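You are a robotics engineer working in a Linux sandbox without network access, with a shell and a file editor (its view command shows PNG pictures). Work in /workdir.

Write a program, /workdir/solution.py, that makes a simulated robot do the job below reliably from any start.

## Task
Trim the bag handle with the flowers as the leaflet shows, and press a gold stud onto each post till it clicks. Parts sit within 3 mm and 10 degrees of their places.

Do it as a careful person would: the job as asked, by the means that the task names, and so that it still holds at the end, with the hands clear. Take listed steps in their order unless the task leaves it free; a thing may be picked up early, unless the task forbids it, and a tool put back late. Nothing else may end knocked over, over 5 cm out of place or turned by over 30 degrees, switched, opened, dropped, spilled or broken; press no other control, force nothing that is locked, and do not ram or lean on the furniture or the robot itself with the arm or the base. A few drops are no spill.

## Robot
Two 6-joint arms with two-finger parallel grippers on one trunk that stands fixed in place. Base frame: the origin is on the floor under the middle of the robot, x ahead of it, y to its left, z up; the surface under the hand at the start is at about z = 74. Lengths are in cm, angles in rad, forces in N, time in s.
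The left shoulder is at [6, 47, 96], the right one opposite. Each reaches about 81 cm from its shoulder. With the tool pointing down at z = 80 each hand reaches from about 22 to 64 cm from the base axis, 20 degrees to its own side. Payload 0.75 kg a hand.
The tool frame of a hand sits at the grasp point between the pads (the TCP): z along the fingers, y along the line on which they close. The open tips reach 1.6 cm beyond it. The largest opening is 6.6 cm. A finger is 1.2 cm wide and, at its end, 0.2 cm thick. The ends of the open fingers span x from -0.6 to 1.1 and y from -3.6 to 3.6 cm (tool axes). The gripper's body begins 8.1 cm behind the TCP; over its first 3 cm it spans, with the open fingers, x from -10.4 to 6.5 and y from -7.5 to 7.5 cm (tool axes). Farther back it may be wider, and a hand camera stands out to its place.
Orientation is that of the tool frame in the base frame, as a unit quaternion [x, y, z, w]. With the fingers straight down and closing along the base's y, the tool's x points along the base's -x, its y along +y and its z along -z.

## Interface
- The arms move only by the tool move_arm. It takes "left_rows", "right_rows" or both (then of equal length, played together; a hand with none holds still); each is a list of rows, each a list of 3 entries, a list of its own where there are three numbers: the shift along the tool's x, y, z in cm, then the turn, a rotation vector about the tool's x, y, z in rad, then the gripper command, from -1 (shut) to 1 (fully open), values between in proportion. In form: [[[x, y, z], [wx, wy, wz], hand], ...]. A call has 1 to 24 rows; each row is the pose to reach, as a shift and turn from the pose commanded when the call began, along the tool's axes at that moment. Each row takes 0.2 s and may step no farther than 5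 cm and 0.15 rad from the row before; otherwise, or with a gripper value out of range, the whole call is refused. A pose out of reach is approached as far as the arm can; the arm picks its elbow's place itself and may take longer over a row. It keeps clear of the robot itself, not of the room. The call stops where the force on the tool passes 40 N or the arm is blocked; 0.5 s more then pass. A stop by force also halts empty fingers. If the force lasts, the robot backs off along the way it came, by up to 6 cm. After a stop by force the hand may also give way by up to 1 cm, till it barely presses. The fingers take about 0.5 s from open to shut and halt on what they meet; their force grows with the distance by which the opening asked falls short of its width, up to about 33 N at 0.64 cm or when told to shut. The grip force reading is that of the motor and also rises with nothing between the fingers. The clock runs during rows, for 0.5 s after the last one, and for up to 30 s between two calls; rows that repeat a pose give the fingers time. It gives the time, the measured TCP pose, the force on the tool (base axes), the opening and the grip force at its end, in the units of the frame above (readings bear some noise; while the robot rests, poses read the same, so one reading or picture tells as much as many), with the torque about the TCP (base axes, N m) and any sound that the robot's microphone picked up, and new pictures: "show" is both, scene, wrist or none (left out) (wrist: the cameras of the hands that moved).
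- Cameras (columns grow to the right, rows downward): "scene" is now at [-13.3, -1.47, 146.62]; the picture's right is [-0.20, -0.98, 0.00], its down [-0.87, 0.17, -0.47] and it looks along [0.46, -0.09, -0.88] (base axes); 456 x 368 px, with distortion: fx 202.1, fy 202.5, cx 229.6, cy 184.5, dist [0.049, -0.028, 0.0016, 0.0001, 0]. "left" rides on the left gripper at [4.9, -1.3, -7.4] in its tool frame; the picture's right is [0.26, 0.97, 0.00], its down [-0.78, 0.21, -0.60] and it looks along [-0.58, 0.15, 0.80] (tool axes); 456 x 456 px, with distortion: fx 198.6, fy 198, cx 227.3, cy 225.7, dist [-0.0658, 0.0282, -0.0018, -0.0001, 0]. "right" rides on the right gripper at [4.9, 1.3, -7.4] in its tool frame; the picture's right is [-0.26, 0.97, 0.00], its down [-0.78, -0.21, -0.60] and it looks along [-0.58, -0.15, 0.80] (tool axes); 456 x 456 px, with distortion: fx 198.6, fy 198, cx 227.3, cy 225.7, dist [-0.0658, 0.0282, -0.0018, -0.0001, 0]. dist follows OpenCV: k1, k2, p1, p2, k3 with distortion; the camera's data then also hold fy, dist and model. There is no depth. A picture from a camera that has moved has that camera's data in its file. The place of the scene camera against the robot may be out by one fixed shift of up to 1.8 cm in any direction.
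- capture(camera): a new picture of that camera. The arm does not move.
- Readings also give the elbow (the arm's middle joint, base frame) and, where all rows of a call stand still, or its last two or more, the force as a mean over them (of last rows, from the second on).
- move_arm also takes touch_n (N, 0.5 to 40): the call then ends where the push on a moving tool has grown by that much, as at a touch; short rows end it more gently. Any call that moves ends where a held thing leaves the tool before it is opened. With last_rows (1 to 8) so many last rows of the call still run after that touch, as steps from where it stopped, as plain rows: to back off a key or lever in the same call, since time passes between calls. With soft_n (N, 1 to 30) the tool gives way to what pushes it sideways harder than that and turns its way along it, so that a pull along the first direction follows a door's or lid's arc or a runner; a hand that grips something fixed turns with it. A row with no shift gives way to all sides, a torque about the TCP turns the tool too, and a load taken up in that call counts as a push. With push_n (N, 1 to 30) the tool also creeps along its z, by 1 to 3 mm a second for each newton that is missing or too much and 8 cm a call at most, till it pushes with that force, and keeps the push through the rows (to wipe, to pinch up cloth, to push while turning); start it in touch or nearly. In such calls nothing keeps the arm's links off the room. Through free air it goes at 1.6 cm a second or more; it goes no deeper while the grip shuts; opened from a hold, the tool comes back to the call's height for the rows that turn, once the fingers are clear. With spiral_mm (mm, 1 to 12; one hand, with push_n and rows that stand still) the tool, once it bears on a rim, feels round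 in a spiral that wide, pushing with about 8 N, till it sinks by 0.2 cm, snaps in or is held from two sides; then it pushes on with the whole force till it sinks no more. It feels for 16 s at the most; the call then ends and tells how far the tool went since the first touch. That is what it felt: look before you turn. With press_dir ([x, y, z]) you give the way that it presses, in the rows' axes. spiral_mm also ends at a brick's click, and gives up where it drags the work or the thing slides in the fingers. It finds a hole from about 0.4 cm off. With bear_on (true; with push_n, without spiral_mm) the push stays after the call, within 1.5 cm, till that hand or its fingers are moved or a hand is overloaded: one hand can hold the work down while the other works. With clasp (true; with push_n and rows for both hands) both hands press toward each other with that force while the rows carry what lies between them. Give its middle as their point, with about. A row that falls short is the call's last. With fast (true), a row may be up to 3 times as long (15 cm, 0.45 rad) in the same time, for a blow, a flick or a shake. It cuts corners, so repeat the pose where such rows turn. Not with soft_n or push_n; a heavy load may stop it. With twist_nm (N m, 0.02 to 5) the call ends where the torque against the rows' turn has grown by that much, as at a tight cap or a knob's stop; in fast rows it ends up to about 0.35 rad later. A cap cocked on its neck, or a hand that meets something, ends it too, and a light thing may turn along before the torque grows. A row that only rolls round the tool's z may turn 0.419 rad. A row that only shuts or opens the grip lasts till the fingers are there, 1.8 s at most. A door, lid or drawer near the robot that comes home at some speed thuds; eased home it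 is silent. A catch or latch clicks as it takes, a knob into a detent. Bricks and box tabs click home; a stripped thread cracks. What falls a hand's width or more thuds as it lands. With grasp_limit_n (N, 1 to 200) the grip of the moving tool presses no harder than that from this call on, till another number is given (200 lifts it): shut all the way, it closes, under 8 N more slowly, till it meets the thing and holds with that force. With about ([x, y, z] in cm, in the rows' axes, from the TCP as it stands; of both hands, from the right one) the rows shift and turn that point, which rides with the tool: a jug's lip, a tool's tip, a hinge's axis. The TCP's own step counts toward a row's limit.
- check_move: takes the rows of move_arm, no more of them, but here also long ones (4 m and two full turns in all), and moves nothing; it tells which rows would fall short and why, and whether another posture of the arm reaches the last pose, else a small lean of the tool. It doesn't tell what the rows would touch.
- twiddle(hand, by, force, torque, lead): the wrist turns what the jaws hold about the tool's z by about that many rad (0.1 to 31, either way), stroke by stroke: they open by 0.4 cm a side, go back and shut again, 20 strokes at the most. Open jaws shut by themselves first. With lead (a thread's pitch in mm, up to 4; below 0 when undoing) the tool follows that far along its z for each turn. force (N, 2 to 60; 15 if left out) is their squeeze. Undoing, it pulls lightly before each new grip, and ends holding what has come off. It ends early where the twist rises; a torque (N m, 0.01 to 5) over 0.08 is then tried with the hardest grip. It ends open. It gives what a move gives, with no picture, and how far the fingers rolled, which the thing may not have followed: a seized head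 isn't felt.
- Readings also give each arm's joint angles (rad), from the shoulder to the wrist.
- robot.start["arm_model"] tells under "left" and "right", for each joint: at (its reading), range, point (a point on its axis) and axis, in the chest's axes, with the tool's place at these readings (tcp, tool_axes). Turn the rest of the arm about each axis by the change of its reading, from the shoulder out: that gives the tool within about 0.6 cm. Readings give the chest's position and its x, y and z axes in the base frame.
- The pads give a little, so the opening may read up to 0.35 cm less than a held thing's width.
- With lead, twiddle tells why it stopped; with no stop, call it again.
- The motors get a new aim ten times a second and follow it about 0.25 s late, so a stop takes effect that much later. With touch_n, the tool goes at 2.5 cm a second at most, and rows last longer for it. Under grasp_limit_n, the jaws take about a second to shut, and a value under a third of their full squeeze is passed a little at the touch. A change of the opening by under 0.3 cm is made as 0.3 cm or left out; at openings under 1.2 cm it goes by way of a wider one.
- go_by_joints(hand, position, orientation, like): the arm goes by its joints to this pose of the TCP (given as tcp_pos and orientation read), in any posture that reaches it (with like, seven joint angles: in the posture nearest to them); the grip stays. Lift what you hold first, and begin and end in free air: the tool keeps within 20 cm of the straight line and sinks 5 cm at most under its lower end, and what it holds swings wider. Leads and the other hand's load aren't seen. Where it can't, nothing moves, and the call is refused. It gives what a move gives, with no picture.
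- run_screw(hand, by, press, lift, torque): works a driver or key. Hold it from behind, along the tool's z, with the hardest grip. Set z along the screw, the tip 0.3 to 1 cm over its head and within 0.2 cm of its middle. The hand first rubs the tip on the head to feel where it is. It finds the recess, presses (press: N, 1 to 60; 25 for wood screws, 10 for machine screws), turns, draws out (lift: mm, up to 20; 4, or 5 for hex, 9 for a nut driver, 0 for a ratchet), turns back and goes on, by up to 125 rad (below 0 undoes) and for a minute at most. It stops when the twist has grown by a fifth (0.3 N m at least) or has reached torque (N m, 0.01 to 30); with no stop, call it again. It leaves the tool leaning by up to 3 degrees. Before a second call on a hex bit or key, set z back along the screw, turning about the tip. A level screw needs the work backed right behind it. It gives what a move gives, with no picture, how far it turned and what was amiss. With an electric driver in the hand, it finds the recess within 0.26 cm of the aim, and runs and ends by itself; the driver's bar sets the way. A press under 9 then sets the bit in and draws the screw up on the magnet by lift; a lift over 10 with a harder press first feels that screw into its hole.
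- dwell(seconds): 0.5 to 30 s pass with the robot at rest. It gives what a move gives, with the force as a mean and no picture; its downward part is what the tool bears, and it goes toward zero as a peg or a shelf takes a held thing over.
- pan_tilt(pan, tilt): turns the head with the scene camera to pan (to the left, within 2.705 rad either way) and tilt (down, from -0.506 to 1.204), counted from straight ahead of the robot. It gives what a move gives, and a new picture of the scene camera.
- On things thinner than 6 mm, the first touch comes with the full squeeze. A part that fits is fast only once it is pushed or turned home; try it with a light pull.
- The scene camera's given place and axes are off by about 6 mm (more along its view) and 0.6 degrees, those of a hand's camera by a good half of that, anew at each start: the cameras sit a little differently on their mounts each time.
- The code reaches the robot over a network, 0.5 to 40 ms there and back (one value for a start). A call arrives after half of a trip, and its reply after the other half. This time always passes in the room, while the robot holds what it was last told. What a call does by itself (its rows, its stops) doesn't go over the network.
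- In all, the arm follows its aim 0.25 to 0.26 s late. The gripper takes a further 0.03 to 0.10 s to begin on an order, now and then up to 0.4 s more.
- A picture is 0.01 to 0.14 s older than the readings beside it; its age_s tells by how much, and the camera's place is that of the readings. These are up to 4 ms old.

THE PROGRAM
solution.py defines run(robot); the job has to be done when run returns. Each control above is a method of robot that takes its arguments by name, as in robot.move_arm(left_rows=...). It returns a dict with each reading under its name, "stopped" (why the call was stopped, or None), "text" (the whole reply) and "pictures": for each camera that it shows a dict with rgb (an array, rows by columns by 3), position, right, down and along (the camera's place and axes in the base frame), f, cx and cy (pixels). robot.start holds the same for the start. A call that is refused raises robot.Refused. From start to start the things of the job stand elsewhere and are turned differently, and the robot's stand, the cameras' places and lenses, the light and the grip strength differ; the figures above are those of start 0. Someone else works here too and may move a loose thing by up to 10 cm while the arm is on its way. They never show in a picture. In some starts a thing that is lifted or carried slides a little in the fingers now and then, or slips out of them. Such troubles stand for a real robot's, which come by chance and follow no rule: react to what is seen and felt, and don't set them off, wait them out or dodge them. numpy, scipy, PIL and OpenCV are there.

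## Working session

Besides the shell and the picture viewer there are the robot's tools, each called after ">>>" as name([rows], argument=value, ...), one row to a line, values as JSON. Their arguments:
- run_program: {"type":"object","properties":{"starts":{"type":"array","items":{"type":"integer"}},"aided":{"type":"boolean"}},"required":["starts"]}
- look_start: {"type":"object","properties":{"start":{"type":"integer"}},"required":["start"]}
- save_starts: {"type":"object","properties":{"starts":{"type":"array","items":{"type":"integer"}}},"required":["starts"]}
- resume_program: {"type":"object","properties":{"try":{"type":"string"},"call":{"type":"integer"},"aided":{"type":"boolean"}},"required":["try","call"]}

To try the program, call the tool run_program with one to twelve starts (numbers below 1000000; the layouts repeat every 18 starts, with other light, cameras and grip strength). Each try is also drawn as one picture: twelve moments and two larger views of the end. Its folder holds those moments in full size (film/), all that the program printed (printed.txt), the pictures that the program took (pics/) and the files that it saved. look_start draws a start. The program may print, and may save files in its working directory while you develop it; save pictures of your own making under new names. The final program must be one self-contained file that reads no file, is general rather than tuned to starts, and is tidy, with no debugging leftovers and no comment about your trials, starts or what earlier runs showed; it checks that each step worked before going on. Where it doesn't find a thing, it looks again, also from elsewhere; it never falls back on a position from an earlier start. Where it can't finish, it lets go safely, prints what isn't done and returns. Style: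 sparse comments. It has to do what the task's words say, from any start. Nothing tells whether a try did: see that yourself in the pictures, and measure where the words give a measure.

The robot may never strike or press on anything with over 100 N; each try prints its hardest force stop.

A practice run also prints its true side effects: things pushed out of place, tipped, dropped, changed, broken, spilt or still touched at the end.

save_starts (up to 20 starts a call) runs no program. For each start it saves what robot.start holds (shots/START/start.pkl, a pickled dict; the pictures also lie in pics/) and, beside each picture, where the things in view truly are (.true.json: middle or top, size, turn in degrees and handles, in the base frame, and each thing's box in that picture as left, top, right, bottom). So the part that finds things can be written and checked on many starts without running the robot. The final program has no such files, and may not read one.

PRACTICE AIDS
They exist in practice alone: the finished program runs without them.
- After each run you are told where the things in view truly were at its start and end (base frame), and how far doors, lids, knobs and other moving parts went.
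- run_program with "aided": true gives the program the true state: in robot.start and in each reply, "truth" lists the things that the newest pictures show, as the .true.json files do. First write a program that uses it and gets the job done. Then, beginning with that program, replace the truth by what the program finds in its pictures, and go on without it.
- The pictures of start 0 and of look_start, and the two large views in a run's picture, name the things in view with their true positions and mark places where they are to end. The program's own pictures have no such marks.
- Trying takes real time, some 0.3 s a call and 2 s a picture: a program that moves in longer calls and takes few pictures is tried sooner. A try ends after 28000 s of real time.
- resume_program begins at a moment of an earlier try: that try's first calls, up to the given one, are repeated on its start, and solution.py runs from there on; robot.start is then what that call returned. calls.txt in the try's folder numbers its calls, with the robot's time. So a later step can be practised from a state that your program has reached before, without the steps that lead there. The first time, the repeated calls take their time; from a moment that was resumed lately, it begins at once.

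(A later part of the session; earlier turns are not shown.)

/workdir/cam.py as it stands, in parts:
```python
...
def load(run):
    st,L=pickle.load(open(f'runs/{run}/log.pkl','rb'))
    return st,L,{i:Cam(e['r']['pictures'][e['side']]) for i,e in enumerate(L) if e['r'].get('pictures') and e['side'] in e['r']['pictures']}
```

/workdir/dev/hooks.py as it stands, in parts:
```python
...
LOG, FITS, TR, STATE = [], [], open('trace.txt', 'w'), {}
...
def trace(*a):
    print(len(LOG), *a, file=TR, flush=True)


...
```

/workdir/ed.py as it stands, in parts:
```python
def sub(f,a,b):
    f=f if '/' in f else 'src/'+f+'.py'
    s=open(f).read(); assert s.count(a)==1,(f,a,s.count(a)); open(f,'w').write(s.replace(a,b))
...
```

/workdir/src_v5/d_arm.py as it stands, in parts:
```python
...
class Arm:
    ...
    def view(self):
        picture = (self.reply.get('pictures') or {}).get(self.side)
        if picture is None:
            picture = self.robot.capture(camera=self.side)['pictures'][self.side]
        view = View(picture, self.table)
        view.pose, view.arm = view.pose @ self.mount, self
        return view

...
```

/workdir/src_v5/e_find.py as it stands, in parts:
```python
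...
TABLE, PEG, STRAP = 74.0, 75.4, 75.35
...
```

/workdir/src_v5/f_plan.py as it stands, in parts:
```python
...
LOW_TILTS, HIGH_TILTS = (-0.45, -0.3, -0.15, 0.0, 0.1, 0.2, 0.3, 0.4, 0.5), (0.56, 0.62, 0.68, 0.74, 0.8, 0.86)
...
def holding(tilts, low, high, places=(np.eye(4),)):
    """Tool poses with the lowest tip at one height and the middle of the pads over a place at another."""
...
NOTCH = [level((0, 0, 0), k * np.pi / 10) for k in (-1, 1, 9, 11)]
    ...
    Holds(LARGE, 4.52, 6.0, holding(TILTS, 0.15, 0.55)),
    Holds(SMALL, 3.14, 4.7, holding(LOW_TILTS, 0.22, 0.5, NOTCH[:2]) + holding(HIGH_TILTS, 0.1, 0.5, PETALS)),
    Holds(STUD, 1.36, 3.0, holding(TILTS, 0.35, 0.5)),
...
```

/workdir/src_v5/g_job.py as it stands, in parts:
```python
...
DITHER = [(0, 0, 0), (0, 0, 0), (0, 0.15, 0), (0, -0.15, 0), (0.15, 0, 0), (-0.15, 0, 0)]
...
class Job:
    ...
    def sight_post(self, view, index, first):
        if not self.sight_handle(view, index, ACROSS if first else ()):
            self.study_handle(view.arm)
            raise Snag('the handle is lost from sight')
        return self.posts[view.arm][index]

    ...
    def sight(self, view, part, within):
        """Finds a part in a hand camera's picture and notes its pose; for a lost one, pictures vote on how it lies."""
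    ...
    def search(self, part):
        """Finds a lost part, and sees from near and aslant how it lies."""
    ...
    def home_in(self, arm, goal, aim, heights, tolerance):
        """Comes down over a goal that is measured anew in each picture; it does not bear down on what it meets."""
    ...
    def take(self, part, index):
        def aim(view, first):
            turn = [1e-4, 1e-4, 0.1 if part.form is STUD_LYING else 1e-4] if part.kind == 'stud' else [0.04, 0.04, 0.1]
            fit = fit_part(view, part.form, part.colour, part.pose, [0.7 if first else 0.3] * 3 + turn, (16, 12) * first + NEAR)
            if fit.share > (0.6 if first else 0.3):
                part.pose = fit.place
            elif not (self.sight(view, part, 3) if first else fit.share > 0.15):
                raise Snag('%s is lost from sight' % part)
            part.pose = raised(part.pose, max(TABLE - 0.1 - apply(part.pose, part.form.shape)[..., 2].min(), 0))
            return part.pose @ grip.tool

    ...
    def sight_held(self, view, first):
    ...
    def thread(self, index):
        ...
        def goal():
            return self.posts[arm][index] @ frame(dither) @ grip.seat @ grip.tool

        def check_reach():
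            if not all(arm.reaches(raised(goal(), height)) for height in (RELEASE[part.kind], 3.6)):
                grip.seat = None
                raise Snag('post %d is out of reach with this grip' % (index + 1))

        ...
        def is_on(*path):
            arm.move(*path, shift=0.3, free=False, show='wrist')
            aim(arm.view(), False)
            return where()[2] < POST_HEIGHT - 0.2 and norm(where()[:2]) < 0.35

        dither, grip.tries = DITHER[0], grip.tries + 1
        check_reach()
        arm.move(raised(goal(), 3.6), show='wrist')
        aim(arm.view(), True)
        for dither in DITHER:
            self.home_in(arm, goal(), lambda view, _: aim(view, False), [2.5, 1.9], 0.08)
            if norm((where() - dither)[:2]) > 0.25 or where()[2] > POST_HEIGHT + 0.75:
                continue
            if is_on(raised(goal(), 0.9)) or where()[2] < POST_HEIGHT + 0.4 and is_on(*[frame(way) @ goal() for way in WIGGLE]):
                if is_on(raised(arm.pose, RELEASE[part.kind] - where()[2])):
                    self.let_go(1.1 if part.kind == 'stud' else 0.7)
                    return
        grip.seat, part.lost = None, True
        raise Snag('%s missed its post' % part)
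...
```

```bash
cd /workdir && cat > t_miss.py <<'E'
import pickle,re,sys,glob
import numpy as np
from scipy.spatial.transform import Rotation
# all closings on flowers: opening, tilt, true heights
for run in sorted(glob.glob('runs/02[345]_*')):
    try: start,LOG,FITS=pickle.load(open(run+'/log.pkl','rb'))
    except Exception as e: continue
    tr=open(run+'/trace.txt').read().split('\n')
    for i,(name,kw,r) in enumerate(LOG):
        if kw.get('grasp_limit_n')==20 and r:
            side='left' if 'left_rows' in kw else 'right'
            last=[l for l in tr if l.startswith('%d '%i) and ' part ' in l]
            if not last or 'SMALL' not in last[-1]: continue
            l=re.sub(r'\s+',' ',last[-1]).replace('[ ','[').replace(' ]',']')
            m=re.search(r'part (\w+) (\w+) sh (\S+) \[(.*?)\] d .*?T\((\S+) (\S+) (\S+)',l)
            if not m: continue
            est=np.array(m[4].split(),float); T=np.array([m[5],m[6],m[7]],float)
            p=LOG[i-1][2]
            R=Rotation.from_quat(p[side+'_orientation']).as_matrix(); tcp=np.array(p[side+'_tcp_pos'])
            tips=np.array([(0.96,0,1.6),(-0.06,0,1.6)])@R.T+tcp
            tilt=np.arccos(-R[2,2])
            o=r[side+'_opening']
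            print(run[5:],i,m[1],m[2],'sh',m[3],'tilt %.2f'%tilt,'tip-est %.2f'%(tips[:,2].min()-est[2]),'est-T %.2f'%(est[2]-T[2]),'Tz',T[2],'open %.2f'%o,'BAD' if abs(o-3.14)>0.6 else '')
E
python3 t_miss.py
```

```text
023_start0 144 SMALL white sh 0.90 tilt 0.05 tip-est 0.07 est-T -0.11 Tz 75.4 open 3.11 
023_start0 157 SMALL white sh 0.57 tilt 0.28 tip-est 0.27 est-T -0.52 Tz 74.0 open 3.11 
023_start0 177 SMALL yellow sh 0.92 tilt 0.04 tip-est 0.08 est-T -0.06 Tz 75.4 open 3.11 
023_start0 194 SMALL yellow sh 0.73 tilt 0.47 tip-est 0.05 est-T -0.55 Tz 74.0 open 3.22 
023_start0 209 SMALL red sh 0.82 tilt 0.54 tip-est 0.15 est-T -0.46 Tz 75.4 open 3.18 
023_start0 225 SMALL pink sh 0.91 tilt 0.40 tip-est 0.14 est-T 0.02 Tz 75.4 open 3.11 
023_start0 242 SMALL blue sh 0.92 tilt 0.20 tip-est 0.27 est-T -0.05 Tz 75.4 open 3.11 
023_start1 214 SMALL white sh 0.85 tilt 0.04 tip-est 0.24 est-T -0.12 Tz 75.4 open 3.11 
023_start1 227 SMALL white sh 0.85 tilt 0.21 tip-est 0.28 est-T 0.02 Tz 74.0 open 3.09 
023_start1 243 SMALL yellow sh 0.99 tilt 0.05 tip-est 0.10 est-T -0.07 Tz 75.4 open 3.11 
023_start1 258 SMALL yellow sh 0.79 tilt 0.30 tip-est 0.21 est-T 0.09 Tz 74.0 open 3.09 
023_start1 274 SMALL red sh 0.98 tilt 0.22 tip-est 0.26 est-T -0.07 Tz 75.4 open 3.09 
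023_start13 133 SMALL white sh 0.74 tilt 0.37 tip-est 0.50 est-T -0.12 Tz 75.4 open 0.40 BAD
023_start13 148 SMALL white sh 0.78 tilt 0.48 tip-est 0.09 est-T -0.18 Tz 75.4 open 3.12 
023_start13 167 SMALL yellow sh 0.94 tilt 0.14 tip-est 0.26 est-T -0.03 Tz 75.4 open 3.12 
023_start13 181 SMALL yellow sh 0.77 tilt 0.04 tip-est 0.21 est-T 0.15 Tz 74.0 open 3.12 
023_start13 197 SMALL red sh 0.96 tilt 0.25 tip-est 0.19 est-T -0.08 Tz 75.4 open 3.10 
023_start13 213 SMALL pink sh 0.91 tilt 0.46 tip-est 0.27 est-T -0.21 Tz 75.4 open 1.75 BAD
023_start13 228 SMALL pink sh 0.89 tilt 0.46 tip-est 0.25 est-T -0.20 Tz 75.4 open 3.12 
023_start13 245 SMALL pink sh 0.72 tilt 0.17 tip-est 0.19 est-T 0.01 Tz 74.0 open 3.10 
023_start13 261 SMALL blue sh 0.94 tilt 0.41 tip-est 0.24 est-T 0.01 Tz 75.4 open 3.10 
024_start1 164 SMALL white sh 0.83 tilt 0.07 tip-est 0.05 est-T -0.02 Tz 75.4 open 3.12 
024_start1 177 SMALL white sh 0.88 tilt 0.20 tip-est 0.22 est-T 0.08 Tz 74.0 open 3.11 
024_start1 193 SMALL yellow sh 1.00 tilt 0.04 tip-est 0.21 est-T -0.04 Tz 75.4 open 3.11 
024_start1 207 SMALL yellow sh 0.78 tilt 0.42 tip-est 0.19 est-T 0.09 Tz 74.0 open 3.11 
024_start1 222 SMALL red sh 0.96 tilt 0.21 tip-est 0.17 est-T -0.04 Tz 75.4 open 3.11 
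024_start1 307 SMALL_OVER red sh 0.93 tilt 0.47 tip-est 0.46 est-T -1.60 Tz 75.4 open 3.07 
024_start1 334 SMALL red sh 0.56 tilt 0.35 tip-est 0.16 est-T 0.29 Tz 74.0 open 3.09 
024_start1 351 SMALL pink sh 0.95 tilt 0.13 tip-est 0.14 est-T -0.01 Tz 75.4 open 3.09 
024_start1 369 SMALL blue sh 0.97 tilt 0.10 tip-est 0.25 est-T -0.24 Tz 75.4 open 3.12 
024_start2 141 SMALL white sh 0.80 tilt 0.16 tip-est 0.13 est-T -0.03 Tz 75.4 open 3.11 
024_start2 155 SMALL white sh 0.58 tilt 0.33 tip-est 0.15 est-T 0.17 Tz 74.0 open 3.11 
024_start2 171 SMALL yellow sh 0.79 tilt 0.11 tip-est 0.14 est-T -0.13 Tz 75.4 open 3.11 
024_start2 205 SMALL yellow sh 0.55 tilt 0.38 tip-est 0.29 est-T -0.01 Tz 74.0 open 3.07 
024_start2 222 SMALL red sh 0.83 tilt 0.68 tip-est -0.02 est-T 0.07 Tz 75.4 open 3.19 
024_start2 241 SMALL pink sh 0.96 tilt 0.40 tip-est 0.09 est-T -0.03 Tz 75.4 open 3.11 
024_start2 255 SMALL pink sh 0.66 tilt 0.65 tip-est 0.20 est-T 0.17 Tz 74.0 open 3.21 
024_start2 270 SMALL blue sh 0.85 tilt 0.30 tip-est 0.21 est-T -0.05 Tz 75.4 open 3.11 
024_start2 282 SMALL blue sh 0.77 tilt 0.54 tip-est 0.05 est-T -0.05 Tz 74.0 open 3.21 
024_start3 130 SMALL white sh 0.82 tilt 0.50 tip-est 0.20 est-T 0.32 Tz 75.4 open 0.47 BAD
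024_start3 146 SMALL white sh 0.68 tilt 0.49 tip-est 0.14 est-T 0.03 Tz 74.6 open 3.09 
024_start3 163 SMALL yellow sh 0.88 tilt 0.15 tip-est 0.29 est-T -0.01 Tz 75.4 open 3.09 
024_start3 176 SMALL yellow sh 0.78 tilt 0.29 tip-est 0.14 est-T 0.14 Tz 74.0 open 3.09 
024_start3 191 SMALL red sh 0.79 tilt 0.38 tip-est 0.16 est-T 0.09 Tz 75.4 open 3.09 
024_start3 206 SMALL pink sh 0.87 tilt 0.69 tip-est 0.03 est-T 0.09 Tz 75.4 open 3.20 
024_start3 224 SMALL blue sh 0.89 tilt 0.82 tip-est 0.06 est-T 0.30 Tz 75.4 open 3.17 
024_start5 130 SMALL white sh 0.87 tilt 0.02 tip-est 0.29 est-T -0.06 Tz 75.4 open 3.12 
024_start5 144 SMALL white sh 0.87 tilt 0.23 tip-est 0.23 est-T -0.04 Tz 74.0 open 3.12 
024_start5 163 SMALL yellow sh 0.98 tilt 0.02 tip-est 0.25 est-T -0.04 Tz 75.4 open 3.12 
024_start5 176 SMALL yellow sh 0.59 tilt 0.32 tip-est 0.28 est-T 0.04 Tz 74.0 open 3.12 
024_start5 193 SMALL red sh 0.92 tilt 0.55 tip-est 0.07 est-T -0.12 Tz 75.4 open 3.19 
024_start5 208 SMALL pink sh 0.86 tilt 0.10 tip-est 0.17 est-T -0.03 Tz 75.4 open 3.12 
024_start5 226 SMALL blue sh 0.91 tilt 0.01 tip-est 0.19 est-T -0.06 Tz 75.4 open 3.08 
024_start6 116 SMALL white sh 0.77 tilt 0.63 tip-est -0.01 est-T -0.96 Tz 75.4 open 3.20 
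024_start6 133 SMALL yellow sh 0.98 tilt 0.14 tip-est 0.23 est-T -0.22 Tz 75.4 open 3.10 
024_start6 146 SMALL yellow sh 0.73 tilt 0.17 tip-est 0.22 est-T -0.59 Tz 74.0 open 3.10 
024_start6 162 SMALL red sh 0.95 tilt 0.35 tip-est 0.20 est-T -0.86 Tz 75.4 open 3.10 
024_start6 178 SMALL pink sh 0.89 tilt 0.20 tip-est 0.17 est-T -0.11 Tz 75.4 open 3.10 
024_start6 195 SMALL blue sh 0.92 tilt 0.02 tip-est 0.24 est-T -0.21 Tz 75.4 open 3.10 
024_start7 124 SMALL white sh 0.78 tilt 0.02 tip-est 0.22 est-T -0.16 Tz 75.4 open 3.10 
024_start7 137 SMALL white sh 0.81 tilt 0.08 tip-est 0.32 est-T -0.14 Tz 74.0 open 3.10 
024_start7 154 SMALL yellow sh 0.89 tilt 0.09 tip-est 0.14 est-T -0.05 Tz 75.4 open 3.10 
024_start7 168 SMALL yellow sh 0.89 tilt 0.17 tip-est 0.23 est-T -0.19 Tz 74.0 open 3.10 
024_start7 188 SMALL red sh 0.90 tilt 0.45 tip-est 0.34 est-T -0.45 Tz 75.4 open 3.10 
024_start7 206 SMALL pink sh 0.86 tilt 0.29 tip-est 0.15 est-T -0.09 Tz 75.4 open 3.10 
024_start7 222 SMALL blue sh 0.78 tilt 0.07 tip-est 0.15 est-T -0.08 Tz 75.4 open 3.15 
025_start1 151 SMALL white sh 0.81 tilt 0.05 tip-est 0.18 est-T -0.07 Tz 75.4 open 3.11 
025_start1 164 SMALL white sh 0.77 tilt 0.21 tip-est 0.26 est-T 0.04 Tz 74.0 open 3.09 
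025_start1 180 SMALL yellow sh 0.96 tilt 0.05 tip-est 0.23 est-T -0.10 Tz 75.4 open 3.11 
025_start1 193 SMALL yellow sh 0.66 tilt 0.31 tip-est 0.17 est-T 0.07 Tz 74.0 open 3.09 
025_start1 208 SMALL red sh 0.95 tilt 0.21 tip-est 0.22 est-T -0.03 Tz 75.4 open 3.09 
025_start1 225 SMALL pink sh 0.92 tilt 0.15 tip-est 0.15 est-T -0.04 Tz 75.4 open 3.11 
025_start1 244 SMALL blue sh 0.97 tilt 0.10 tip-est 0.25 est-T -0.26 Tz 75.4 open 3.11 
025_start10 164 SMALL white sh 0.90 tilt 0.01 tip-est 0.04 est-T -0.02 Tz 75.4 open 3.09 
025_start10 177 SMALL white sh 0.56 tilt 0.50 tip-est 0.24 est-T -0.20 Tz 74.0 open 3.12 
025_start10 195 SMALL yellow sh 0.96 tilt 0.30 tip-est 0.29 est-T -0.03 Tz 75.4 open 3.09 
025_start10 208 SMALL yellow sh 0.71 tilt 0.68 tip-est 0.18 est-T -0.23 Tz 74.0 open 3.20 
025_start10 226 SMALL red sh 0.97 tilt 0.30 tip-est 0.08 est-T -0.07 Tz 75.4 open 3.12 
025_start10 240 SMALL red sh 0.79 tilt 0.69 tip-est 0.13 est-T 0.13 Tz 74.0 open 3.20 
025_start10 257 SMALL pink sh 0.95 tilt 0.40 tip-est 0.24 est-T -0.06 Tz 75.4 open 3.09 
025_start10 273 SMALL blue sh 0.95 tilt 0.30 tip-est 0.09 est-T -0.09 Tz 75.4 open 3.09 
025_start3 129 SMALL white sh 0.82 tilt 0.51 tip-est 0.24 est-T 0.30 Tz 75.4 open 0.00 BAD
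025_start3 145 SMALL white sh 0.57 tilt 0.69 tip-est 0.12 est-T 0.44 Tz 74.6 open 3.20 
025_start3 168 SMALL white sh 0.67 tilt 0.29 tip-est 0.35 est-T -0.05 Tz 74.0 open 0.00 BAD
025_start3 186 SMALL white sh 0.44 tilt 0.27 tip-est 0.35 est-T -0.13 Tz 74.0 open 3.09 
025_start3 201 SMALL yellow sh 0.92 tilt 0.15 tip-est 0.16 est-T 0.00 Tz 75.4 open 3.09 
025_start3 214 SMALL yellow sh 0.77 tilt 0.30 tip-est 0.27 est-T 0.09 Tz 74.0 open 3.09 
025_start3 228 SMALL red sh 0.90 tilt 0.38 tip-est 0.08 est-T 0.09 Tz 75.4 open 3.12 
025_start3 245 SMALL pink sh 0.85 tilt 0.67 tip-est 0.01 est-T 0.17 Tz 75.4 open 3.20 
025_start3 263 SMALL blue sh 0.78 tilt 0.80 tip-est -0.00 est-T -0.06 Tz 75.4 open 3.20 
025_start3 300 SMALL blue sh 0.81 tilt 0.60 tip-est 0.27 est-T -0.11 Tz 74.0 open 3.20 
025_start3 330 SMALL blue sh 0.83 tilt 0.60 tip-est 0.18 est-T -0.06 Tz 74.0 open 3.20 
025_start7 153 SMALL white sh 0.80 tilt 0.01 tip-est 0.07 est-T -0.08 Tz 75.4 open 3.10 
025_start7 166 SMALL white sh 0.88 tilt 0.08 tip-est 0.32 est-T -0.12 Tz 74.0 open 3.10 
025_start7 189 SMALL yellow sh 0.82 tilt 0.02 tip-est 0.11 est-T -0.08 Tz 75.4 open 3.10 
025_start7 202 SMALL yellow sh 0.89 tilt 0.18 tip-est 0.35 est-T -0.19 Tz 74.0 open 3.10 
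025_start7 221 SMALL red sh 0.94 tilt 0.47 tip-est 0.34 est-T -0.46 Tz 75.4 open 3.10 
025_start7 239 SMALL pink sh 0.88 tilt 0.29 tip-est 0.28 est-T -0.12 Tz 75.4 open 3.12 
025_start7 253 SMALL blue sh 0.81 tilt 0.08 tip-est 0.16 est-T -0.08 Tz 75.4 open 3.10 
025_start8 105 SMALL white sh 0.90 tilt 0.16 tip-est -0.06 est-T -0.18 Tz 75.4 open 3.09 
025_start8 118 SMALL white sh 0.58 tilt 0.23 tip-est 0.53 est-T -0.33 Tz 74.0 open 0.00 BAD
025_start8 131 SMALL white sh 0.66 tilt 0.14 tip-est 0.41 est-T -0.18 Tz 74.0 open 3.09 
025_start8 148 SMALL yellow sh 0.97 tilt 0.15 tip-est 0.28 est-T -0.18 Tz 75.4 open 3.09 
025_start8 161 SMALL yellow sh 0.70 tilt 0.21 tip-est 0.38 est-T -0.22 Tz 74.0 open 3.09 
025_start8 178 SMALL red sh 0.80 tilt 0.57 tip-est -0.05 est-T -0.16 Tz 75.4 open 3.20 
025_start8 195 SMALL pink sh 0.92 tilt 0.18 tip-est 0.32 est-T -0.28 Tz 75.4 open 3.09 
025_start8 210 SMALL blue sh 0.90 tilt 0.11 tip-est 0.16 est-T -0.24 Tz 75.4 open 3.09 
025_start9 174 SMALL white sh 0.95 tilt 0.15 tip-est 0.20 est-T 0.09 Tz 75.4 open 3.11 
025_start9 187 SMALL white sh 0.77 tilt 0.27 tip-est 0.36 est-T -0.15 Tz 74.0 open 3.08 
025_start9 203 SMALL white sh 0.74 tilt 0.31 tip-est 0.19 est-T -0.12 Tz 74.0 open 3.11 
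025_start9 221 SMALL yellow sh 0.86 tilt 0.06 tip-est 0.14 est-T -0.01 Tz 75.4 open 3.11 
025_start9 235 SMALL yellow sh 0.53 tilt 0.37 tip-est 0.53 est-T -0.35 Tz 74.0 open 0.32 BAD
025_start9 247 SMALL yellow sh 0.66 tilt 0.37 tip-est 0.31 est-T -0.12 Tz 74.0 open 3.11 
025_start9 264 SMALL red sh 0.76 tilt 0.55 tip-est 0.06 est-T -0.13 Tz 75.4 open 3.20 
025_start9 281 SMALL pink sh 0.94 tilt 0.13 tip-est 0.09 est-T 0.03 Tz 75.4 open 3.11 
025_start9 295 SMALL pink sh 0.67 tilt 0.64 tip-est 0.37 est-T -0.29 Tz 74.0 open 3.20 
025_start9 332 SMALL pink sh 0.74 tilt 0.64 tip-est 0.38 est-T -0.42 Tz 74.0 open 3.20 
025_start9 350 SMALL blue sh 0.90 tilt 0.12 tip-est 0.13 est-T 0.02 Tz 75.4 open 3.11 
025_start9 362 SMALL blue sh 0.71 tilt 0.50 tip-est 0.20 est-T 0.14 Tz 74.0 open 3.10 
```

```bash
cd /workdir && cat ed.py && python3 - <<'E'
from ed import *
sub('g_job',"max(TABLE - 0.1 - apply","max(TABLE - 0.5 - apply")
sub('f_plan',"holding(LOW_TILTS, 0.22, 0.5, NOTCH[:2])","holding(LOW_TILTS, 0.15, 0.5, NOTCH[:2])")
sub('g_job','''        def aim(view, first):
            self.sight_held(view, first)
            self.sight_post(view, index, first)
            check_reach()
            return goal()
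''','''        def sight(view, first=False):
            self.sight_held(view, first)
            self.sight_post(view, index, first)

        def aim(view, _):
            sight(view)
            check_reach()
            return goal()
''')
sub('g_job',"            aim(arm.view(), False)\n","            sight(arm.view())\n")
sub('g_job',"        aim(arm.view(), True)\n        for dither in DITHER:\n            self.home_in(arm, goal(), lambda view, _: aim(view, False), [2.5, 1.9], 0.08)",
"        sight(arm.view(), True)\n        for dither in DITHER:\n            check_reach()\n            self.home_in(arm, goal(), aim, [2.5, 1.9], 0.08)")
E
sed -n '/def thread/,/def press/p' src/g_job.py; ./mk.sh dev/hooks.py
```

```text
def sub(f,a,b):
    f=f if '/' in f else 'src/'+f+'.py'
    s=open(f).read(); assert s.count(a)==1,(f,a,s.count(a)); open(f,'w').write(s.replace(a,b))
def span(f,a,b,new):
    f=f if '/' in f else 'src/'+f+'.py'
    s=open(f).read(); i=s.index(a); j=s.index(b,i) if b else len(s); open(f,'w').write(s[:i]+new+s[j:])
    def thread(self, index):
        """Lowers the held part over its post and lets go."""
        grip, arm, part = self.grip, self.grip.arm, self.grip.part

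        def goal():
            return self.posts[arm][index] @ frame(dither) @ grip.seat @ grip.tool

        def check_reach():
            if not all(arm.reaches(raised(goal(), height)) for height in (RELEASE[part.kind], 3.6)):
                grip.seat = None
                raise Snag('post %d is out of reach with this grip' % (index + 1))

        def sight(view, first=False):
            self.sight_held(view, first)
            self.sight_post(view, index, first)

        def aim(view, _):
            sight(view)
            check_reach()
            return goal()

        def where():
            return (inv(self.posts[arm][index]) @ part.pose)[:3, 3]

        def is_on(*path):
            arm.move(*path, shift=0.3, free=False, show='wrist')
            sight(arm.view())
            return where()[2] < POST_HEIGHT - 0.2 and norm(where()[:2]) < 0.35

        dither, grip.tries = DITHER[0], grip.tries + 1
        check_reach()
        arm.move(raised(goal(), 3.6), show='wrist')
        sight(arm.view(), True)
        for dither in DITHER:
            check_reach()
            self.home_in(arm, goal(), aim, [2.5, 1.9], 0.08)
            if norm((where() - dither)[:2]) > 0.25 or where()[2] > POST_HEIGHT + 0.75:
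                continue
            if is_on(raised(goal(), 0.9)) or where()[2] < POST_HEIGHT + 0.4 and is_on(*[frame(way) @ goal() for way in WIGGLE]):
                if is_on(raised(arm.pose, RELEASE[part.kind] - where()[2])):
                    self.let_go(1.1 if part.kind == 'stud' else 0.7)
                    return
        grip.seat, part.lost = None, True
        raise Snag('%s missed its post' % part)

    def press(self, arm, index, force):
```

>>> run_program(starts=[18,22,29,30,31,32,33,34,35], aided=true)

```text
start 18: the program ran to its end; ended at 1157 s after 481 calls; force stops 0; side effects: none; picture: runs/026_start18/film.png
truly, at the start (base frame, cm): large flower middle [39.5, 27.3, 75.8], turned -39.0 degrees; large flower middle [31.6, 31.3, 75.8], turned -90.0 degrees; large flower middle [39.5, 19.3, 75.8], turned -22.0 degrees; large flower middle [31.4, 15.3, 75.8], turned -56.0 degrees; large flower middle [31.5, 23.3, 75.8], turned -73.0 degrees; small flower middle [40.3, -17.3, 75.8], turned -69.0 degrees; small flower middle [47.2, -20.2, 75.8], turned -18.0 degrees; small flower middle [39.9, -10.8, 75.8], turned -86.0 degrees; small flower middle [46.7, -13.6, 75.8], turned -35.0 degrees; small flower middle [40.8, -23.9, 75.8], turned -52.0 degrees; press stud middle [34.9, -2.8, 74.7], turned 52.0 degrees; press stud middle [33.7, -34.1, 74.7], turned 134.0 degrees; press stud middle [41.7, 1.9, 74.7], turned 91.0 degrees; press stud middle [60.6, 32.9, 74.7], turned -60.0 degrees; press stud middle [47.9, 8.4, 74.7], turned 30.0 degrees; small peg board middle [43.6, -17.1, 75.0], turned -86.0 degrees
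truly, at the end (base frame, cm): large flower middle [54.4, 13.1, 75.8], turned -31.0 degrees; large flower middle [54.4, 7.5, 75.8], turned -90.0 degrees; large flower middle [54.5, 1.9, 75.8], turned 36.0 degrees; large flower middle [54.5, -3.7, 75.8], turned -92.0 degrees; large flower middle [54.5, -9.3, 75.8], turned -151.0 degrees; small flower middle [54.5, 13.1, 76.1], turned -15.0 degrees; small flower middle [54.5, 7.6, 76.1], turned 53.0 degrees; small flower middle [54.5, 1.8, 76.1], turned -93.0 degrees; small flower middle [54.6, -3.8, 76.1], turned -13.0 degrees; small flower middle [54.6, -9.3, 76.1], turned -12.0 degrees; press stud middle [54.4, 13.1, 76.8], turned 82.0 degrees; press stud middle [54.5, -9.3, 76.8], turned 85.0 degrees; press stud middle [54.5, -3.7, 76.8], turned 83.0 degrees; press stud middle [54.5, 7.5, 76.8], turned -117.0 degrees; press stud middle [54.5, 1.9, 76.8], turned 65.0 degrees; letter c stamp middle [42.4, -48.7, 76.0], turned -90.0 degrees
347 snag a gold stud missed its post 
354 not on post 3 stud
370 found STUD T(46.1 -2.0 74.0 y75 t0)
421 no click 4 33
430 straighten small 4 8
439 straighten large 4 -8
454 straighten small 2 -13
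464 straighten large 2 8
END -1 0 6 -2 -1 | 3 -1 -3 5 6 | 0.8 0.8 0.8 0.8 0.8
seated 15 calls 481 cpu 150

start 22: the program ran to its end; ended at 1469 s after 595 calls; force stops 0; side effects: none; picture: runs/026_start22/film.png
truly, at the start (base frame, cm): large flower middle [46.3, 17.2, 75.8], turned -40.0 degrees; large flower middle [38.4, 21.4, 75.8], turned -91.0 degrees; large flower middle [46.1, 9.2, 75.8], turned -23.0 degrees; large flower middle [38.1, 5.4, 75.8], turned -57.0 degrees; large flower middle [38.2, 13.4, 75.8], turned -74.0 degrees; small flower middle [41.4, -30.8, 75.8], turned -59.0 degrees; small flower middle [48.6, -32.3, 75.8], turned -8.0 degrees; small flower middle [39.7, -24.4, 75.8], turned -76.0 degrees; small flower middle [47.0, -25.9, 75.8], turned -25.0 degrees; small flower middle [43.0, -37.2, 75.8], turned -42.0 degrees; press stud middle [45.0, -16.4, 74.7], turned 78.0 degrees; press stud middle [66.8, 8.6, 74.7], turned 178.0 degrees; press stud middle [56.1, 15.9, 74.7], turned -34.0 degrees; press stud middle [34.4, -14.6, 74.7], turned -158.0 degrees; press stud middle [32.1, -27.0, 74.7], turned 38.0 degrees; small peg board middle [44.5, -29.9, 75.0], turned -76.0 degrees
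truly, at the end (base frame, cm): large flower middle [59.6, 3.1, 75.8], turned -89.0 degrees; large flower middle [59.6, -2.5, 75.8], turned -90.0 degrees; large flower middle [59.5, -8.1, 75.8], turned -150.0 degrees; large flower middle [59.5, -13.7, 75.8], turned -90.0 degrees; large flower middle [59.6, -19.3, 75.8], turned -150.0 degrees; small flower middle [59.6, 3.1, 76.1], turned -16.0 degrees; small flower middle [59.6, -2.5, 76.1], turned 54.0 degrees; press stud middle [59.6, -2.5, 76.8], turned 171.0 degrees; press stud middle [59.6, 3.1, 76.8], turned -67.0 degrees; small peg board middle [44.3, -29.9, 75.0], turned -76.0 degrees; letter c stamp middle [47.4, -58.7, 76.0], turned -90.0 degrees; large peg board middle [42.3, 13.2, 75.0], turned -91.0 degrees; letter a stamp middle [47.4, -63.9, 76.0], turned -90.0 degrees; letter e stamp middle [53.6, -58.7, 76.0], turned -90.0 degrees; heart stamp middle [53.6, -63.9, 76.0], turned -90.0 degrees
76 snag the right arm was stopped ): the held thing left the tool; t
79 not on post 2 large
92 found LARGE T(53.1 0.1 74.0 y-22 t0)
99 snag something is in the way 
106 found LARGE T(53.1 0.1 74.0 y-22 t0)
262 snag the small red flower has moved 
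266 found SMALL_OVER T(40.3 -4.8 74.0 y-47 t0)
277 snag the right arm was stopped ): the held thing left the tool; t
300 found SMALL T(40.6 -3.9 74.0 y-38 t0)
303 snag the small red flower has moved 
317 found SMALL T(40.6 -3.9 74.0 y-38 t0)
435 snag something is in the way 
466 snag a gold stud is lost from sight 
475 found STUD T(37.7 -17.5 74.0 y72 t0)
547 snag a gold stud missed its post 
554 not on post 4 stud
566 found STUD T(48.9 -7.3 74.0 y100 t0)
END 1 0 0 0 0 | 2 0 3 1 -1 | 0.8 0.8 0.8 0.8 0.8
seated 15 calls 595 cpu 160

start 29: the program ran to its end; ended at 1240 s after 535 calls; force stops 0; side effects: none; picture: runs/026_start29/film.png
truly, at the start (base frame, cm): large flower middle [51.5, 34.2, 75.8], turned -44.0 degrees; large flower middle [43.8, 38.9, 75.8], turned -95.0 degrees; large flower middle [50.8, 26.2, 75.8], turned -27.0 degrees; large flower middle [42.5, 22.9, 75.8], turned -61.0 degrees; large flower middle [43.2, 30.9, 75.8], turned -78.0 degrees; small flower middle [41.8, -8.2, 75.8], turned -46.0 degrees; small flower middle [49.2, -8.0, 75.8], turned 5.0 degrees; small flower middle [38.8, -2.3, 75.8], turned -63.0 degrees; small flower middle [46.2, -2.2, 75.8], turned -12.0 degrees; small flower middle [44.9, -14.0, 75.8], turned -29.0 degrees; press stud middle [37.4, -21.6, 74.7], turned -51.0 degrees; press stud middle [41.2, 9.5, 74.7], turned 94.0 degrees; press stud middle [36.5, 11.5, 74.7], turned 151.0 degrees; small peg board middle [44.7, -6.6, 75.0], turned -63.0 degrees; large peg board middle [47.2, 30.6, 75.0], turned -95.0 degrees; bag handle middle [59.5, 12.0, 75.9], turned -90.0 degrees
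truly, at the end (base frame, cm): large flower middle [59.6, 23.1, 75.8], turned -90.0 degrees; large flower middle [59.6, 17.5, 75.8], turned -151.0 degrees; large flower middle [59.6, 11.9, 75.8], turned -29.0 degrees; large flower middle [59.5, 6.3, 75.8], turned 30.0 degrees; large flower middle [59.5, 0.7, 75.8], turned -154.0 degrees; small flower middle [59.7, 23.1, 76.1], turned -16.0 degrees; small flower middle [59.6, 17.6, 76.1], turned 53.0 degrees; small flower middle [59.7, 11.9, 76.1], turned -13.0 degrees; small flower middle [59.6, 6.3, 76.1], turned -18.0 degrees; small flower middle [59.6, 0.7, 76.1], turned -16.0 degrees; press stud middle [59.6, 17.5, 76.8], turned 152.0 degrees; press stud middle [59.6, 11.9, 76.8], turned 90.0 degrees; press stud middle [59.6, 23.1, 76.8], turned -161.0 degrees; press stud middle [59.6, 6.3, 76.8], turned 179.0 degrees; letter c stamp middle [47.4, -38.7, 76.0], turned -90.0 degrees; letter a stamp middle [47.4, -43.9, 76.0], turned -90.0 degrees
376 snag a gold stud missed its post 
383 not on post 2 stud
395 found STUD T(46.9 13.9 74.0 y49 t0)
440 no click 2 33
END 0 -1 1 0 -4 | 2 -1 5 0 2 | 0.8 0.8 0.8 0.8 0.8
seated 15 calls 535 cpu 152

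start 30: the program ran to its end; ended at 595 s after 231 calls; force stops 0; side effects: none; picture: runs/026_start30/film.png
truly, at the start (base frame, cm): large flower middle [42.9, 25.8, 75.8], turned -46.0 degrees; large flower middle [35.5, 30.8, 75.8], turned -97.0 degrees; large flower middle [41.9, 17.9, 75.8], turned -29.0 degrees; large flower middle [33.4, 14.9, 75.8], turned -63.0 degrees; large flower middle [34.4, 22.9, 75.8], turned -80.0 degrees; small flower middle [39.6, -12.7, 75.8], turned -83.0 degrees; small flower middle [45.6, -17.1, 75.8], turned -32.0 degrees; small flower middle [40.7, -6.2, 75.8], turned -100.0 degrees; small flower middle [46.7, -10.6, 75.8], turned -49.0 degrees; small flower middle [38.5, -19.2, 75.8], turned -66.0 degrees; press stud middle [37.9, 7.6, 74.7], turned 148.0 degrees; press stud middle [61.3, 2.7, 74.7], turned -112.0 degrees; press stud middle [37.1, 2.1, 74.7], turned -98.0 degrees; press stud middle [41.0, -26.4, 74.7], turned 19.0 degrees; press stud middle [32.1, -5.7, 74.7], turned -147.0 degrees; large peg board middle [38.4, 22.4, 75.0], turned -97.0 degrees
truly, at the end (base frame, cm): large flower middle [54.4, 13.1, 75.8], turned -30.0 degrees; large flower middle [54.4, 7.5, 75.8], turned -150.0 degrees; large flower middle [54.4, 1.9, 75.8], turned 30.0 degrees; large flower middle [54.4, -3.7, 75.8], turned -90.0 degrees; large flower middle [54.4, -9.3, 75.8], turned -150.0 degrees; small flower middle [54.4, 13.0, 76.1], turned -90.0 degrees; small flower middle [54.5, 7.5, 76.1], turned 54.0 degrees; small flower middle [30.2, -12.5, 74.4], turned -149.0 degrees; small flower middle [47.0, -10.7, 75.8], turned -49.0 degrees; small flower middle [38.5, -19.2, 75.8],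 turned -67.0 degrees; press stud middle [37.1, 2.1, 74.7], turned -98.0 degrees; press stud middle [41.0, -26.4, 74.7], turned 19.0 degrees; press stud middle [32.1, -5.7, 74.7], turned -147.0 degrees; letter c stamp middle [42.4, -48.7, 76.0], turned -90.0 degrees; large peg board middle [38.1, 22.8, 75.0], turned -97.0 degrees; letter a stamp middle [42.4, -53.9, 76.0], turned -90.0 degrees
164 snag the small red flower has moved 
174 found SMALL T(40.8 -6.2 75.4 y-100 t0)
191 snag the small red flower has moved 
Stopped: the small red flower was not found. Not done: the small red flower, the small pink flower, the small blue flower, 5 studs.
END 0 0 0 0 0 | 0 0 ? ? ? | ? ? ? ? ?
seated 7 calls 231 cpu 46

start 31: the program ran to its end; ended at 779 s after 346 calls; force stops 0; side effects: none; picture: runs/026_start31/film.png
truly, at the start (base frame, cm): large flower middle [41.9, 37.2, 75.8], turned -35.0 degrees; large flower middle [33.7, 40.7, 75.8], turned -86.0 degrees; large flower middle [42.5, 29.2, 75.8], turned -18.0 degrees; large flower middle [34.7, 24.7, 75.8], turned -52.0 degrees; large flower middle [34.2, 32.7, 75.8], turned -69.0 degrees; small flower middle [34.8, -11.9, 75.8], turned -79.0 degrees; small flower middle [41.1, -15.8, 75.8], turned -28.0 degrees; small flower middle [35.4, -5.4, 75.8], turned -96.0 degrees; small flower middle [41.7, -9.3, 75.8], turned -45.0 degrees; small flower middle [34.2, -18.5, 75.8], turned -62.0 degrees; press stud middle [38.0, 12.5, 74.7], turned 100.0 degrees; press stud middle [25.9, -4.8, 74.7], turned -147.0 degrees; press stud middle [32.3, 51.7, 74.7], turned -179.0 degrees; press stud middle [36.7, 8.0, 74.7], turned -91.0 degrees; press stud middle [35.3, 17.5, 74.7], turned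 131.0 degrees; small peg board middle [38.1, -12.2, 75.0], turned -96.0 degrees
truly, at the end (base frame, cm): large flower middle [49.6, 23.2, 75.8], turned -30.0 degrees; large flower middle [49.6, 17.7, 75.8], turned -150.0 degrees; large flower middle [49.6, 12.0, 75.8], turned -30.0 degrees; large flower middle [49.6, 6.4, 75.8], turned -90.0 degrees; large flower middle [49.5, 0.9, 75.8], turned -30.0 degrees; small flower middle [49.6, 23.2, 76.1], turned -19.0 degrees; small flower middle [49.7, 17.8, 76.1], turned 53.0 degrees; small flower middle [49.6, 0.9, 76.1], turned -16.0 degrees; press stud middle [49.6, 23.3, 76.8], turned 131.0 degrees; press stud middle [49.6, 0.9, 76.8], turned -73.0 degrees; press stud middle [49.6, 17.7, 76.8], turned 135.0 degrees; letter c stamp middle [37.4, -38.7, 76.0], turned -90.0 degrees; letter a stamp middle [37.4, -43.9, 76.0], turned -90.0 degrees; large peg board middle [38.0, 33.2, 75.0], turned -86.0 degrees; letter m stamp middle [37.4, -49.1, 76.0], turned -90.0 degrees; letter e stamp middle [43.6, -38.7, 76.0], turned -90.0 degrees
202 snag a gold stud is lost from sight 
208 found STUD T(37.3 47.0 74.0 y177 t0)
END 0 0 0 0 0 | -1 -1 0 0 2 | 0.8 0.8 0.8 0.8 0.8
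seated 15 calls 346 cpu 106

start 32: the program ran to its end; ended at 1277 s after 556 calls; force stops 0; side effects: none; picture: runs/026_start32/film.png
truly, at the start (base frame, cm): large flower middle [50.6, 22.6, 75.8], turned -47.0 degrees; large flower middle [43.2, 27.7, 75.8], turned -98.0 degrees; large flower middle [49.5, 14.7, 75.8], turned -30.0 degrees; large flower middle [41.0, 11.9, 75.8], turned -64.0 degrees; large flower middle [42.1, 19.8, 75.8], turned -81.0 degrees; small flower middle [42.8, -20.7, 75.8], turned -68.0 degrees; small flower middle [49.8, -23.3, 75.8], turned -17.0 degrees; small flower middle [42.2, -14.1, 75.8], turned -85.0 degrees; small flower middle [49.1, -16.8, 75.8], turned -34.0 degrees; small flower middle [43.5, -27.3, 75.8], turned -51.0 degrees; press stud middle [37.7, 34.6, 74.7], turned 67.0 degrees; press stud middle [38.0, -1.6, 74.7], turned -106.0 degrees; press stud middle [49.6, -4.2, 74.7], turned 179.0 degrees; press stud middle [34.1, 24.5, 74.7], turned -36.0 degrees; press stud middle [53.7, -4.1, 74.7], turned 90.0 degrees; large peg board middle [46.1, 19.2, 75.0], turned -98.0 degrees
truly, at the end (base frame, cm): large flower middle [59.6, 13.1, 75.8], turned -31.0 degrees; large flower middle [59.6, 7.5, 75.8], turned -92.0 degrees; large flower middle [59.5, 1.9, 75.8], turned 30.0 degrees; large flower middle [59.4, -3.6, 75.8], turned -90.0 degrees; large flower middle [59.4, -9.2, 75.8], turned -147.0 degrees; small flower middle [59.6, 13.1, 76.1], turned -18.0 degrees; small flower middle [59.6, 7.6, 76.1], turned 52.0 degrees; small flower middle [59.5, 1.8, 76.1], turned -94.0 degrees; small flower middle [59.5, -3.7, 76.1], turned -17.0 degrees; press stud middle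 [59.5, 7.6, 76.8], turned 36.0 degrees; press stud middle [59.5, 2.0, 76.8], turned -135.0 degrees; press stud middle [59.5, 13.2, 76.8], turned 21.0 degrees; letter c stamp middle [47.4, -48.7, 76.0], turned -90.0 degrees; letter a stamp middle [47.4, -53.9, 76.0], turned -90.0 degrees; letter e stamp middle [53.6, -48.7, 76.0], turned -90.0 degrees; small peg board middle [46.0, -20.5, 75.0], turned -84.0 degrees
200 not on post 2 small
280 no click 0 33
403 snag something is in the way 
453 no click 3 33
497 snag something is in the way 
543 no click 4 33
END -1 -2 0 0 3 | 0 -2 -4 1 3 | 0.8 0.8 0.8 0.8 0.8
seated 15 calls 556 cpu 171

start 33: the program ran to its end; ended at 1112 s after 479 calls; force stops 0; side effects: none; picture: runs/026_start33/film.png
truly, at the start (base frame, cm): large flower middle [43.3, 16.8, 75.8], turned -35.0 degrees; large flower middle [35.1, 20.3, 75.8], turned -86.0 degrees; large flower middle [43.9, 8.8, 75.8], turned -18.0 degrees; large flower middle [36.1, 4.3, 75.8], turned -52.0 degrees; large flower middle [35.6, 12.3, 75.8], turned -69.0 degrees; small flower middle [34.4, -21.6, 75.8], turned -81.0 degrees; small flower middle [40.6, -25.8, 75.8], turned -30.0 degrees; small flower middle [35.3, -15.1, 75.8], turned -98.0 degrees; small flower middle [41.5, -19.2, 75.8], turned -47.0 degrees; small flower middle [33.6, -28.2, 75.8], turned -64.0 degrees; press stud middle [34.7, -2.1, 74.7], turned -88.0 degrees; press stud middle [42.1, -2.7, 74.7], turned -74.0 degrees; press stud middle [47.6, -13.5, 74.7], turned 82.0 degrees; large peg board middle [39.6, 12.5, 75.0], turned -86.0 degrees; small peg board middle [37.7, -22.0, 75.0], turned -98.0 degrees; bag handle middle [54.5, 2.0, 75.9], turned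 -90.0 degrees
truly, at the end (base frame, cm): large flower middle [54.6, 13.2, 75.8], turned 30.0 degrees; large flower middle [54.6, 7.6, 75.8], turned -30.0 degrees; large flower middle [54.6, 2.0, 75.8], turned -30.0 degrees; large flower middle [54.5, -3.6, 75.8], turned -89.0 degrees; large flower middle [54.6, -9.2, 75.8], turned -90.0 degrees; small flower middle [54.7, 13.2, 76.1], turned -19.0 degrees; small flower middle [54.6, 7.7, 76.1], turned 53.0 degrees; press stud middle [54.6, 7.6, 76.8], turned -50.0 degrees; press stud middle [54.6, 13.2, 76.8], turned 39.0 degrees; letter c stamp middle [42.4, -48.7, 76.0], turned -90.0 degrees; small peg board middle [37.3, -22.1, 75.0], turned -98.0 degrees; letter a stamp middle [42.4, -53.9, 76.0], turned -90.0 degrees; letter e stamp middle [48.6, -48.7, 76.0], turned -90.0 degrees; heart stamp middle [48.6, -53.9, 76.0], turned -90.0 degrees; letter m stamp middle [42.4, -59.1, 76.0], turned -90.0 degrees; type board middle [45.5, -56.5, 74.3], turned -90.0 degrees
78 snag the large yellow flower has moved 
83 found LARGE T(35.4 12.3 75.4 y-69 t0)
136 snag the small yellow flower has moved 
140 found SMALL T(40.5 -25.9 75.4 y-29 t0)
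346 snag a gold stud missed its post 
353 not on post 2 stud
365 found STUD T(44.8 -8.9 74.0 y161 t0)
392 snag the left arm was stopped : the held thing left the tool; th
463 no click 4 33
END 0 0 0 1 0 | -1 -1 0 0 0 | 0.8 0.8 0.8 0.8 0.8
seated 15 calls 479 cpu 150

start 34: the program ran to its end; ended at 1108 s after 474 calls; force stops 0; side effects: none; picture: runs/026_start34/film.png
truly, at the start (base frame, cm): large flower middle [40.1, 28.3, 75.8], turned -42.0 degrees; large flower middle [32.3, 32.7, 75.8], turned -93.0 degrees; large flower middle [39.7, 20.3, 75.8], turned -25.0 degrees; large flower middle [31.6, 16.7, 75.8], turned -59.0 degrees; large flower middle [31.9, 24.7, 75.8], turned -76.0 degrees; small flower middle [32.8, -17.6, 75.8], turned -76.0 degrees; small flower middle [39.3, -21.3, 75.8], turned -25.0 degrees; small flower middle [33.2, -11.0, 75.8], turned -93.0 degrees; small flower middle [39.7, -14.7, 75.8], turned -42.0 degrees; small flower middle [32.5, -24.2, 75.8], turned -59.0 degrees; press stud middle [23.0, 8.1, 74.7], turned 67.0 degrees; press stud middle [26.6, -10.1, 74.7], turned -71.0 degrees; press stud middle [54.9, 32.0, 74.7], turned -93.0 degrees; press stud middle [44.6, -3.9, 74.7], turned 46.0 degrees; press stud middle [27.6, 3.9, 74.7], turned -21.0 degrees; small peg board middle [36.1, -17.7, 75.0], turned -93.0 degrees
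truly, at the end (base frame, cm): large flower middle [49.6, 13.4, 75.8], turned -30.0 degrees; large flower middle [49.6, 7.8, 75.8], turned -147.0 degrees; large flower middle [49.6, 2.1, 75.8], turned 30.0 degrees; large flower middle [49.5, -3.5, 75.8], turned -30.0 degrees; large flower middle [49.6, -9.1, 75.8], turned -89.0 degrees; small flower middle [49.7, 13.3, 76.1], turned -18.0 degrees; small flower middle [49.6, 7.8, 76.1], turned 56.0 degrees; small flower middle [49.6, 2.1, 76.1], turned -92.0 degrees; small flower middle [49.7, -3.5, 76.1], turned -17.0 degrees; press stud middle [49.6, 13.3, 76.8], turned -48.0 degrees; press stud middle [49.6, 2.1, 76.8], turned 0.0 degrees; press stud middle [49.6, 7.7, 76.8], turned -89.0 degrees; press stud middle [49.6, -3.5, 76.8], turned -78.0 degrees; letter c stamp middle [37.4, -48.7, 76.0], turned -90.0 degrees; large peg board middle [35.5, 24.7, 75.0], turned -91.0 degrees; letter e stamp middle [43.6, -48.7, 76.0], turned -90.0 degrees
291 no click 1 33
423 snag a gold stud missed its post 
430 not on post 4 stud
444 found STUD T(39.7 0.1 74.0 y100 t0)
END 0 3 0 0 1 | 0 2 -2 1 3 | 0.8 0.8 0.8 0.8 0.8
seated 15 calls 474 cpu 142

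start 35: the program ran to its end; ended at 827 s after 356 calls; force stops 0; side effects: none; picture: runs/026_start35/film.png
truly, at the start (base frame, cm): large flower middle [35.6, 28.0, 75.8], turned -37.0 degrees; large flower middle [27.4, 31.7, 75.8], turned -88.0 degrees; large flower middle [35.9, 20.0, 75.8], turned -20.0 degrees; large flower middle [28.0, 15.7, 75.8], turned -54.0 degrees; large flower middle [27.7, 23.7, 75.8], turned -71.0 degrees; small flower middle [31.2, -18.4, 75.8], turned -76.0 degrees; small flower middle [37.7, -21.9, 75.8], turned -25.0 degrees; small flower middle [31.4, -11.8, 75.8], turned -93.0 degrees; small flower middle [37.9, -15.4, 75.8], turned -42.0 degrees; small flower middle [30.9, -25.0, 75.8], turned -59.0 degrees; press stud middle [31.4, 47.9, 74.7], turned 138.0 degrees; press stud middle [24.6, -13.7, 74.7], turned -62.0 degrees; press stud middle [47.5, 28.5, 74.7], turned -129.0 degrees; press stud middle [44.2, -4.0, 74.7], turned -129.0 degrees; press stud middle [34.9, 9.9, 74.7], turned -158.0 degrees; large peg board middle [31.7, 23.9, 75.0], turned -88.0 degrees
truly, at the end (base frame, cm): large flower middle [49.6, 18.2, 75.8], turned -34.0 degrees; large flower middle [49.6, 12.6, 75.8], turned -31.0 degrees; large flower middle [49.6, 7.0, 75.8], turned 30.0 degrees; large flower middle [49.6, 1.4, 75.8], turned -90.0 degrees; large flower middle [49.6, -4.2, 75.8], turned -149.0 degrees; small flower middle [49.7, 18.2, 76.1], turned -22.0 degrees; small flower middle [49.7, 12.7, 76.1], turned 54.0 degrees; small flower middle [49.6, 1.3, 76.1], turned -90.0 degrees; small flower middle [49.7, -4.2, 76.1], turned -18.0 degrees; press stud middle [49.6, 18.2, 76.8], turned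 132.0 degrees; press stud middle [49.6, 1.4, 76.8], turned 42.0 degrees; press stud middle [49.6, 12.6, 76.8], turned -91.0 degrees; press stud middle [49.6, -4.2, 76.8], turned -96.0 degrees; letter c stamp middle [37.4, -43.7, 76.0], turned -90.0 degrees; letter a stamp middle [37.4, -48.9, 76.0], turned -90.0 degrees; letter e stamp middle [43.6, -43.7, 76.0], turned -90.0 degrees
248 snag something is in the way 
258 found STUD T(47.5 28.5 74.0 y-129 t0)
END -4 -1 0 0 1 | -4 0 -3 0 0 | 0.8 0.8 0.8 0.8 0.8
seated 15 calls 356 cpu 109
```

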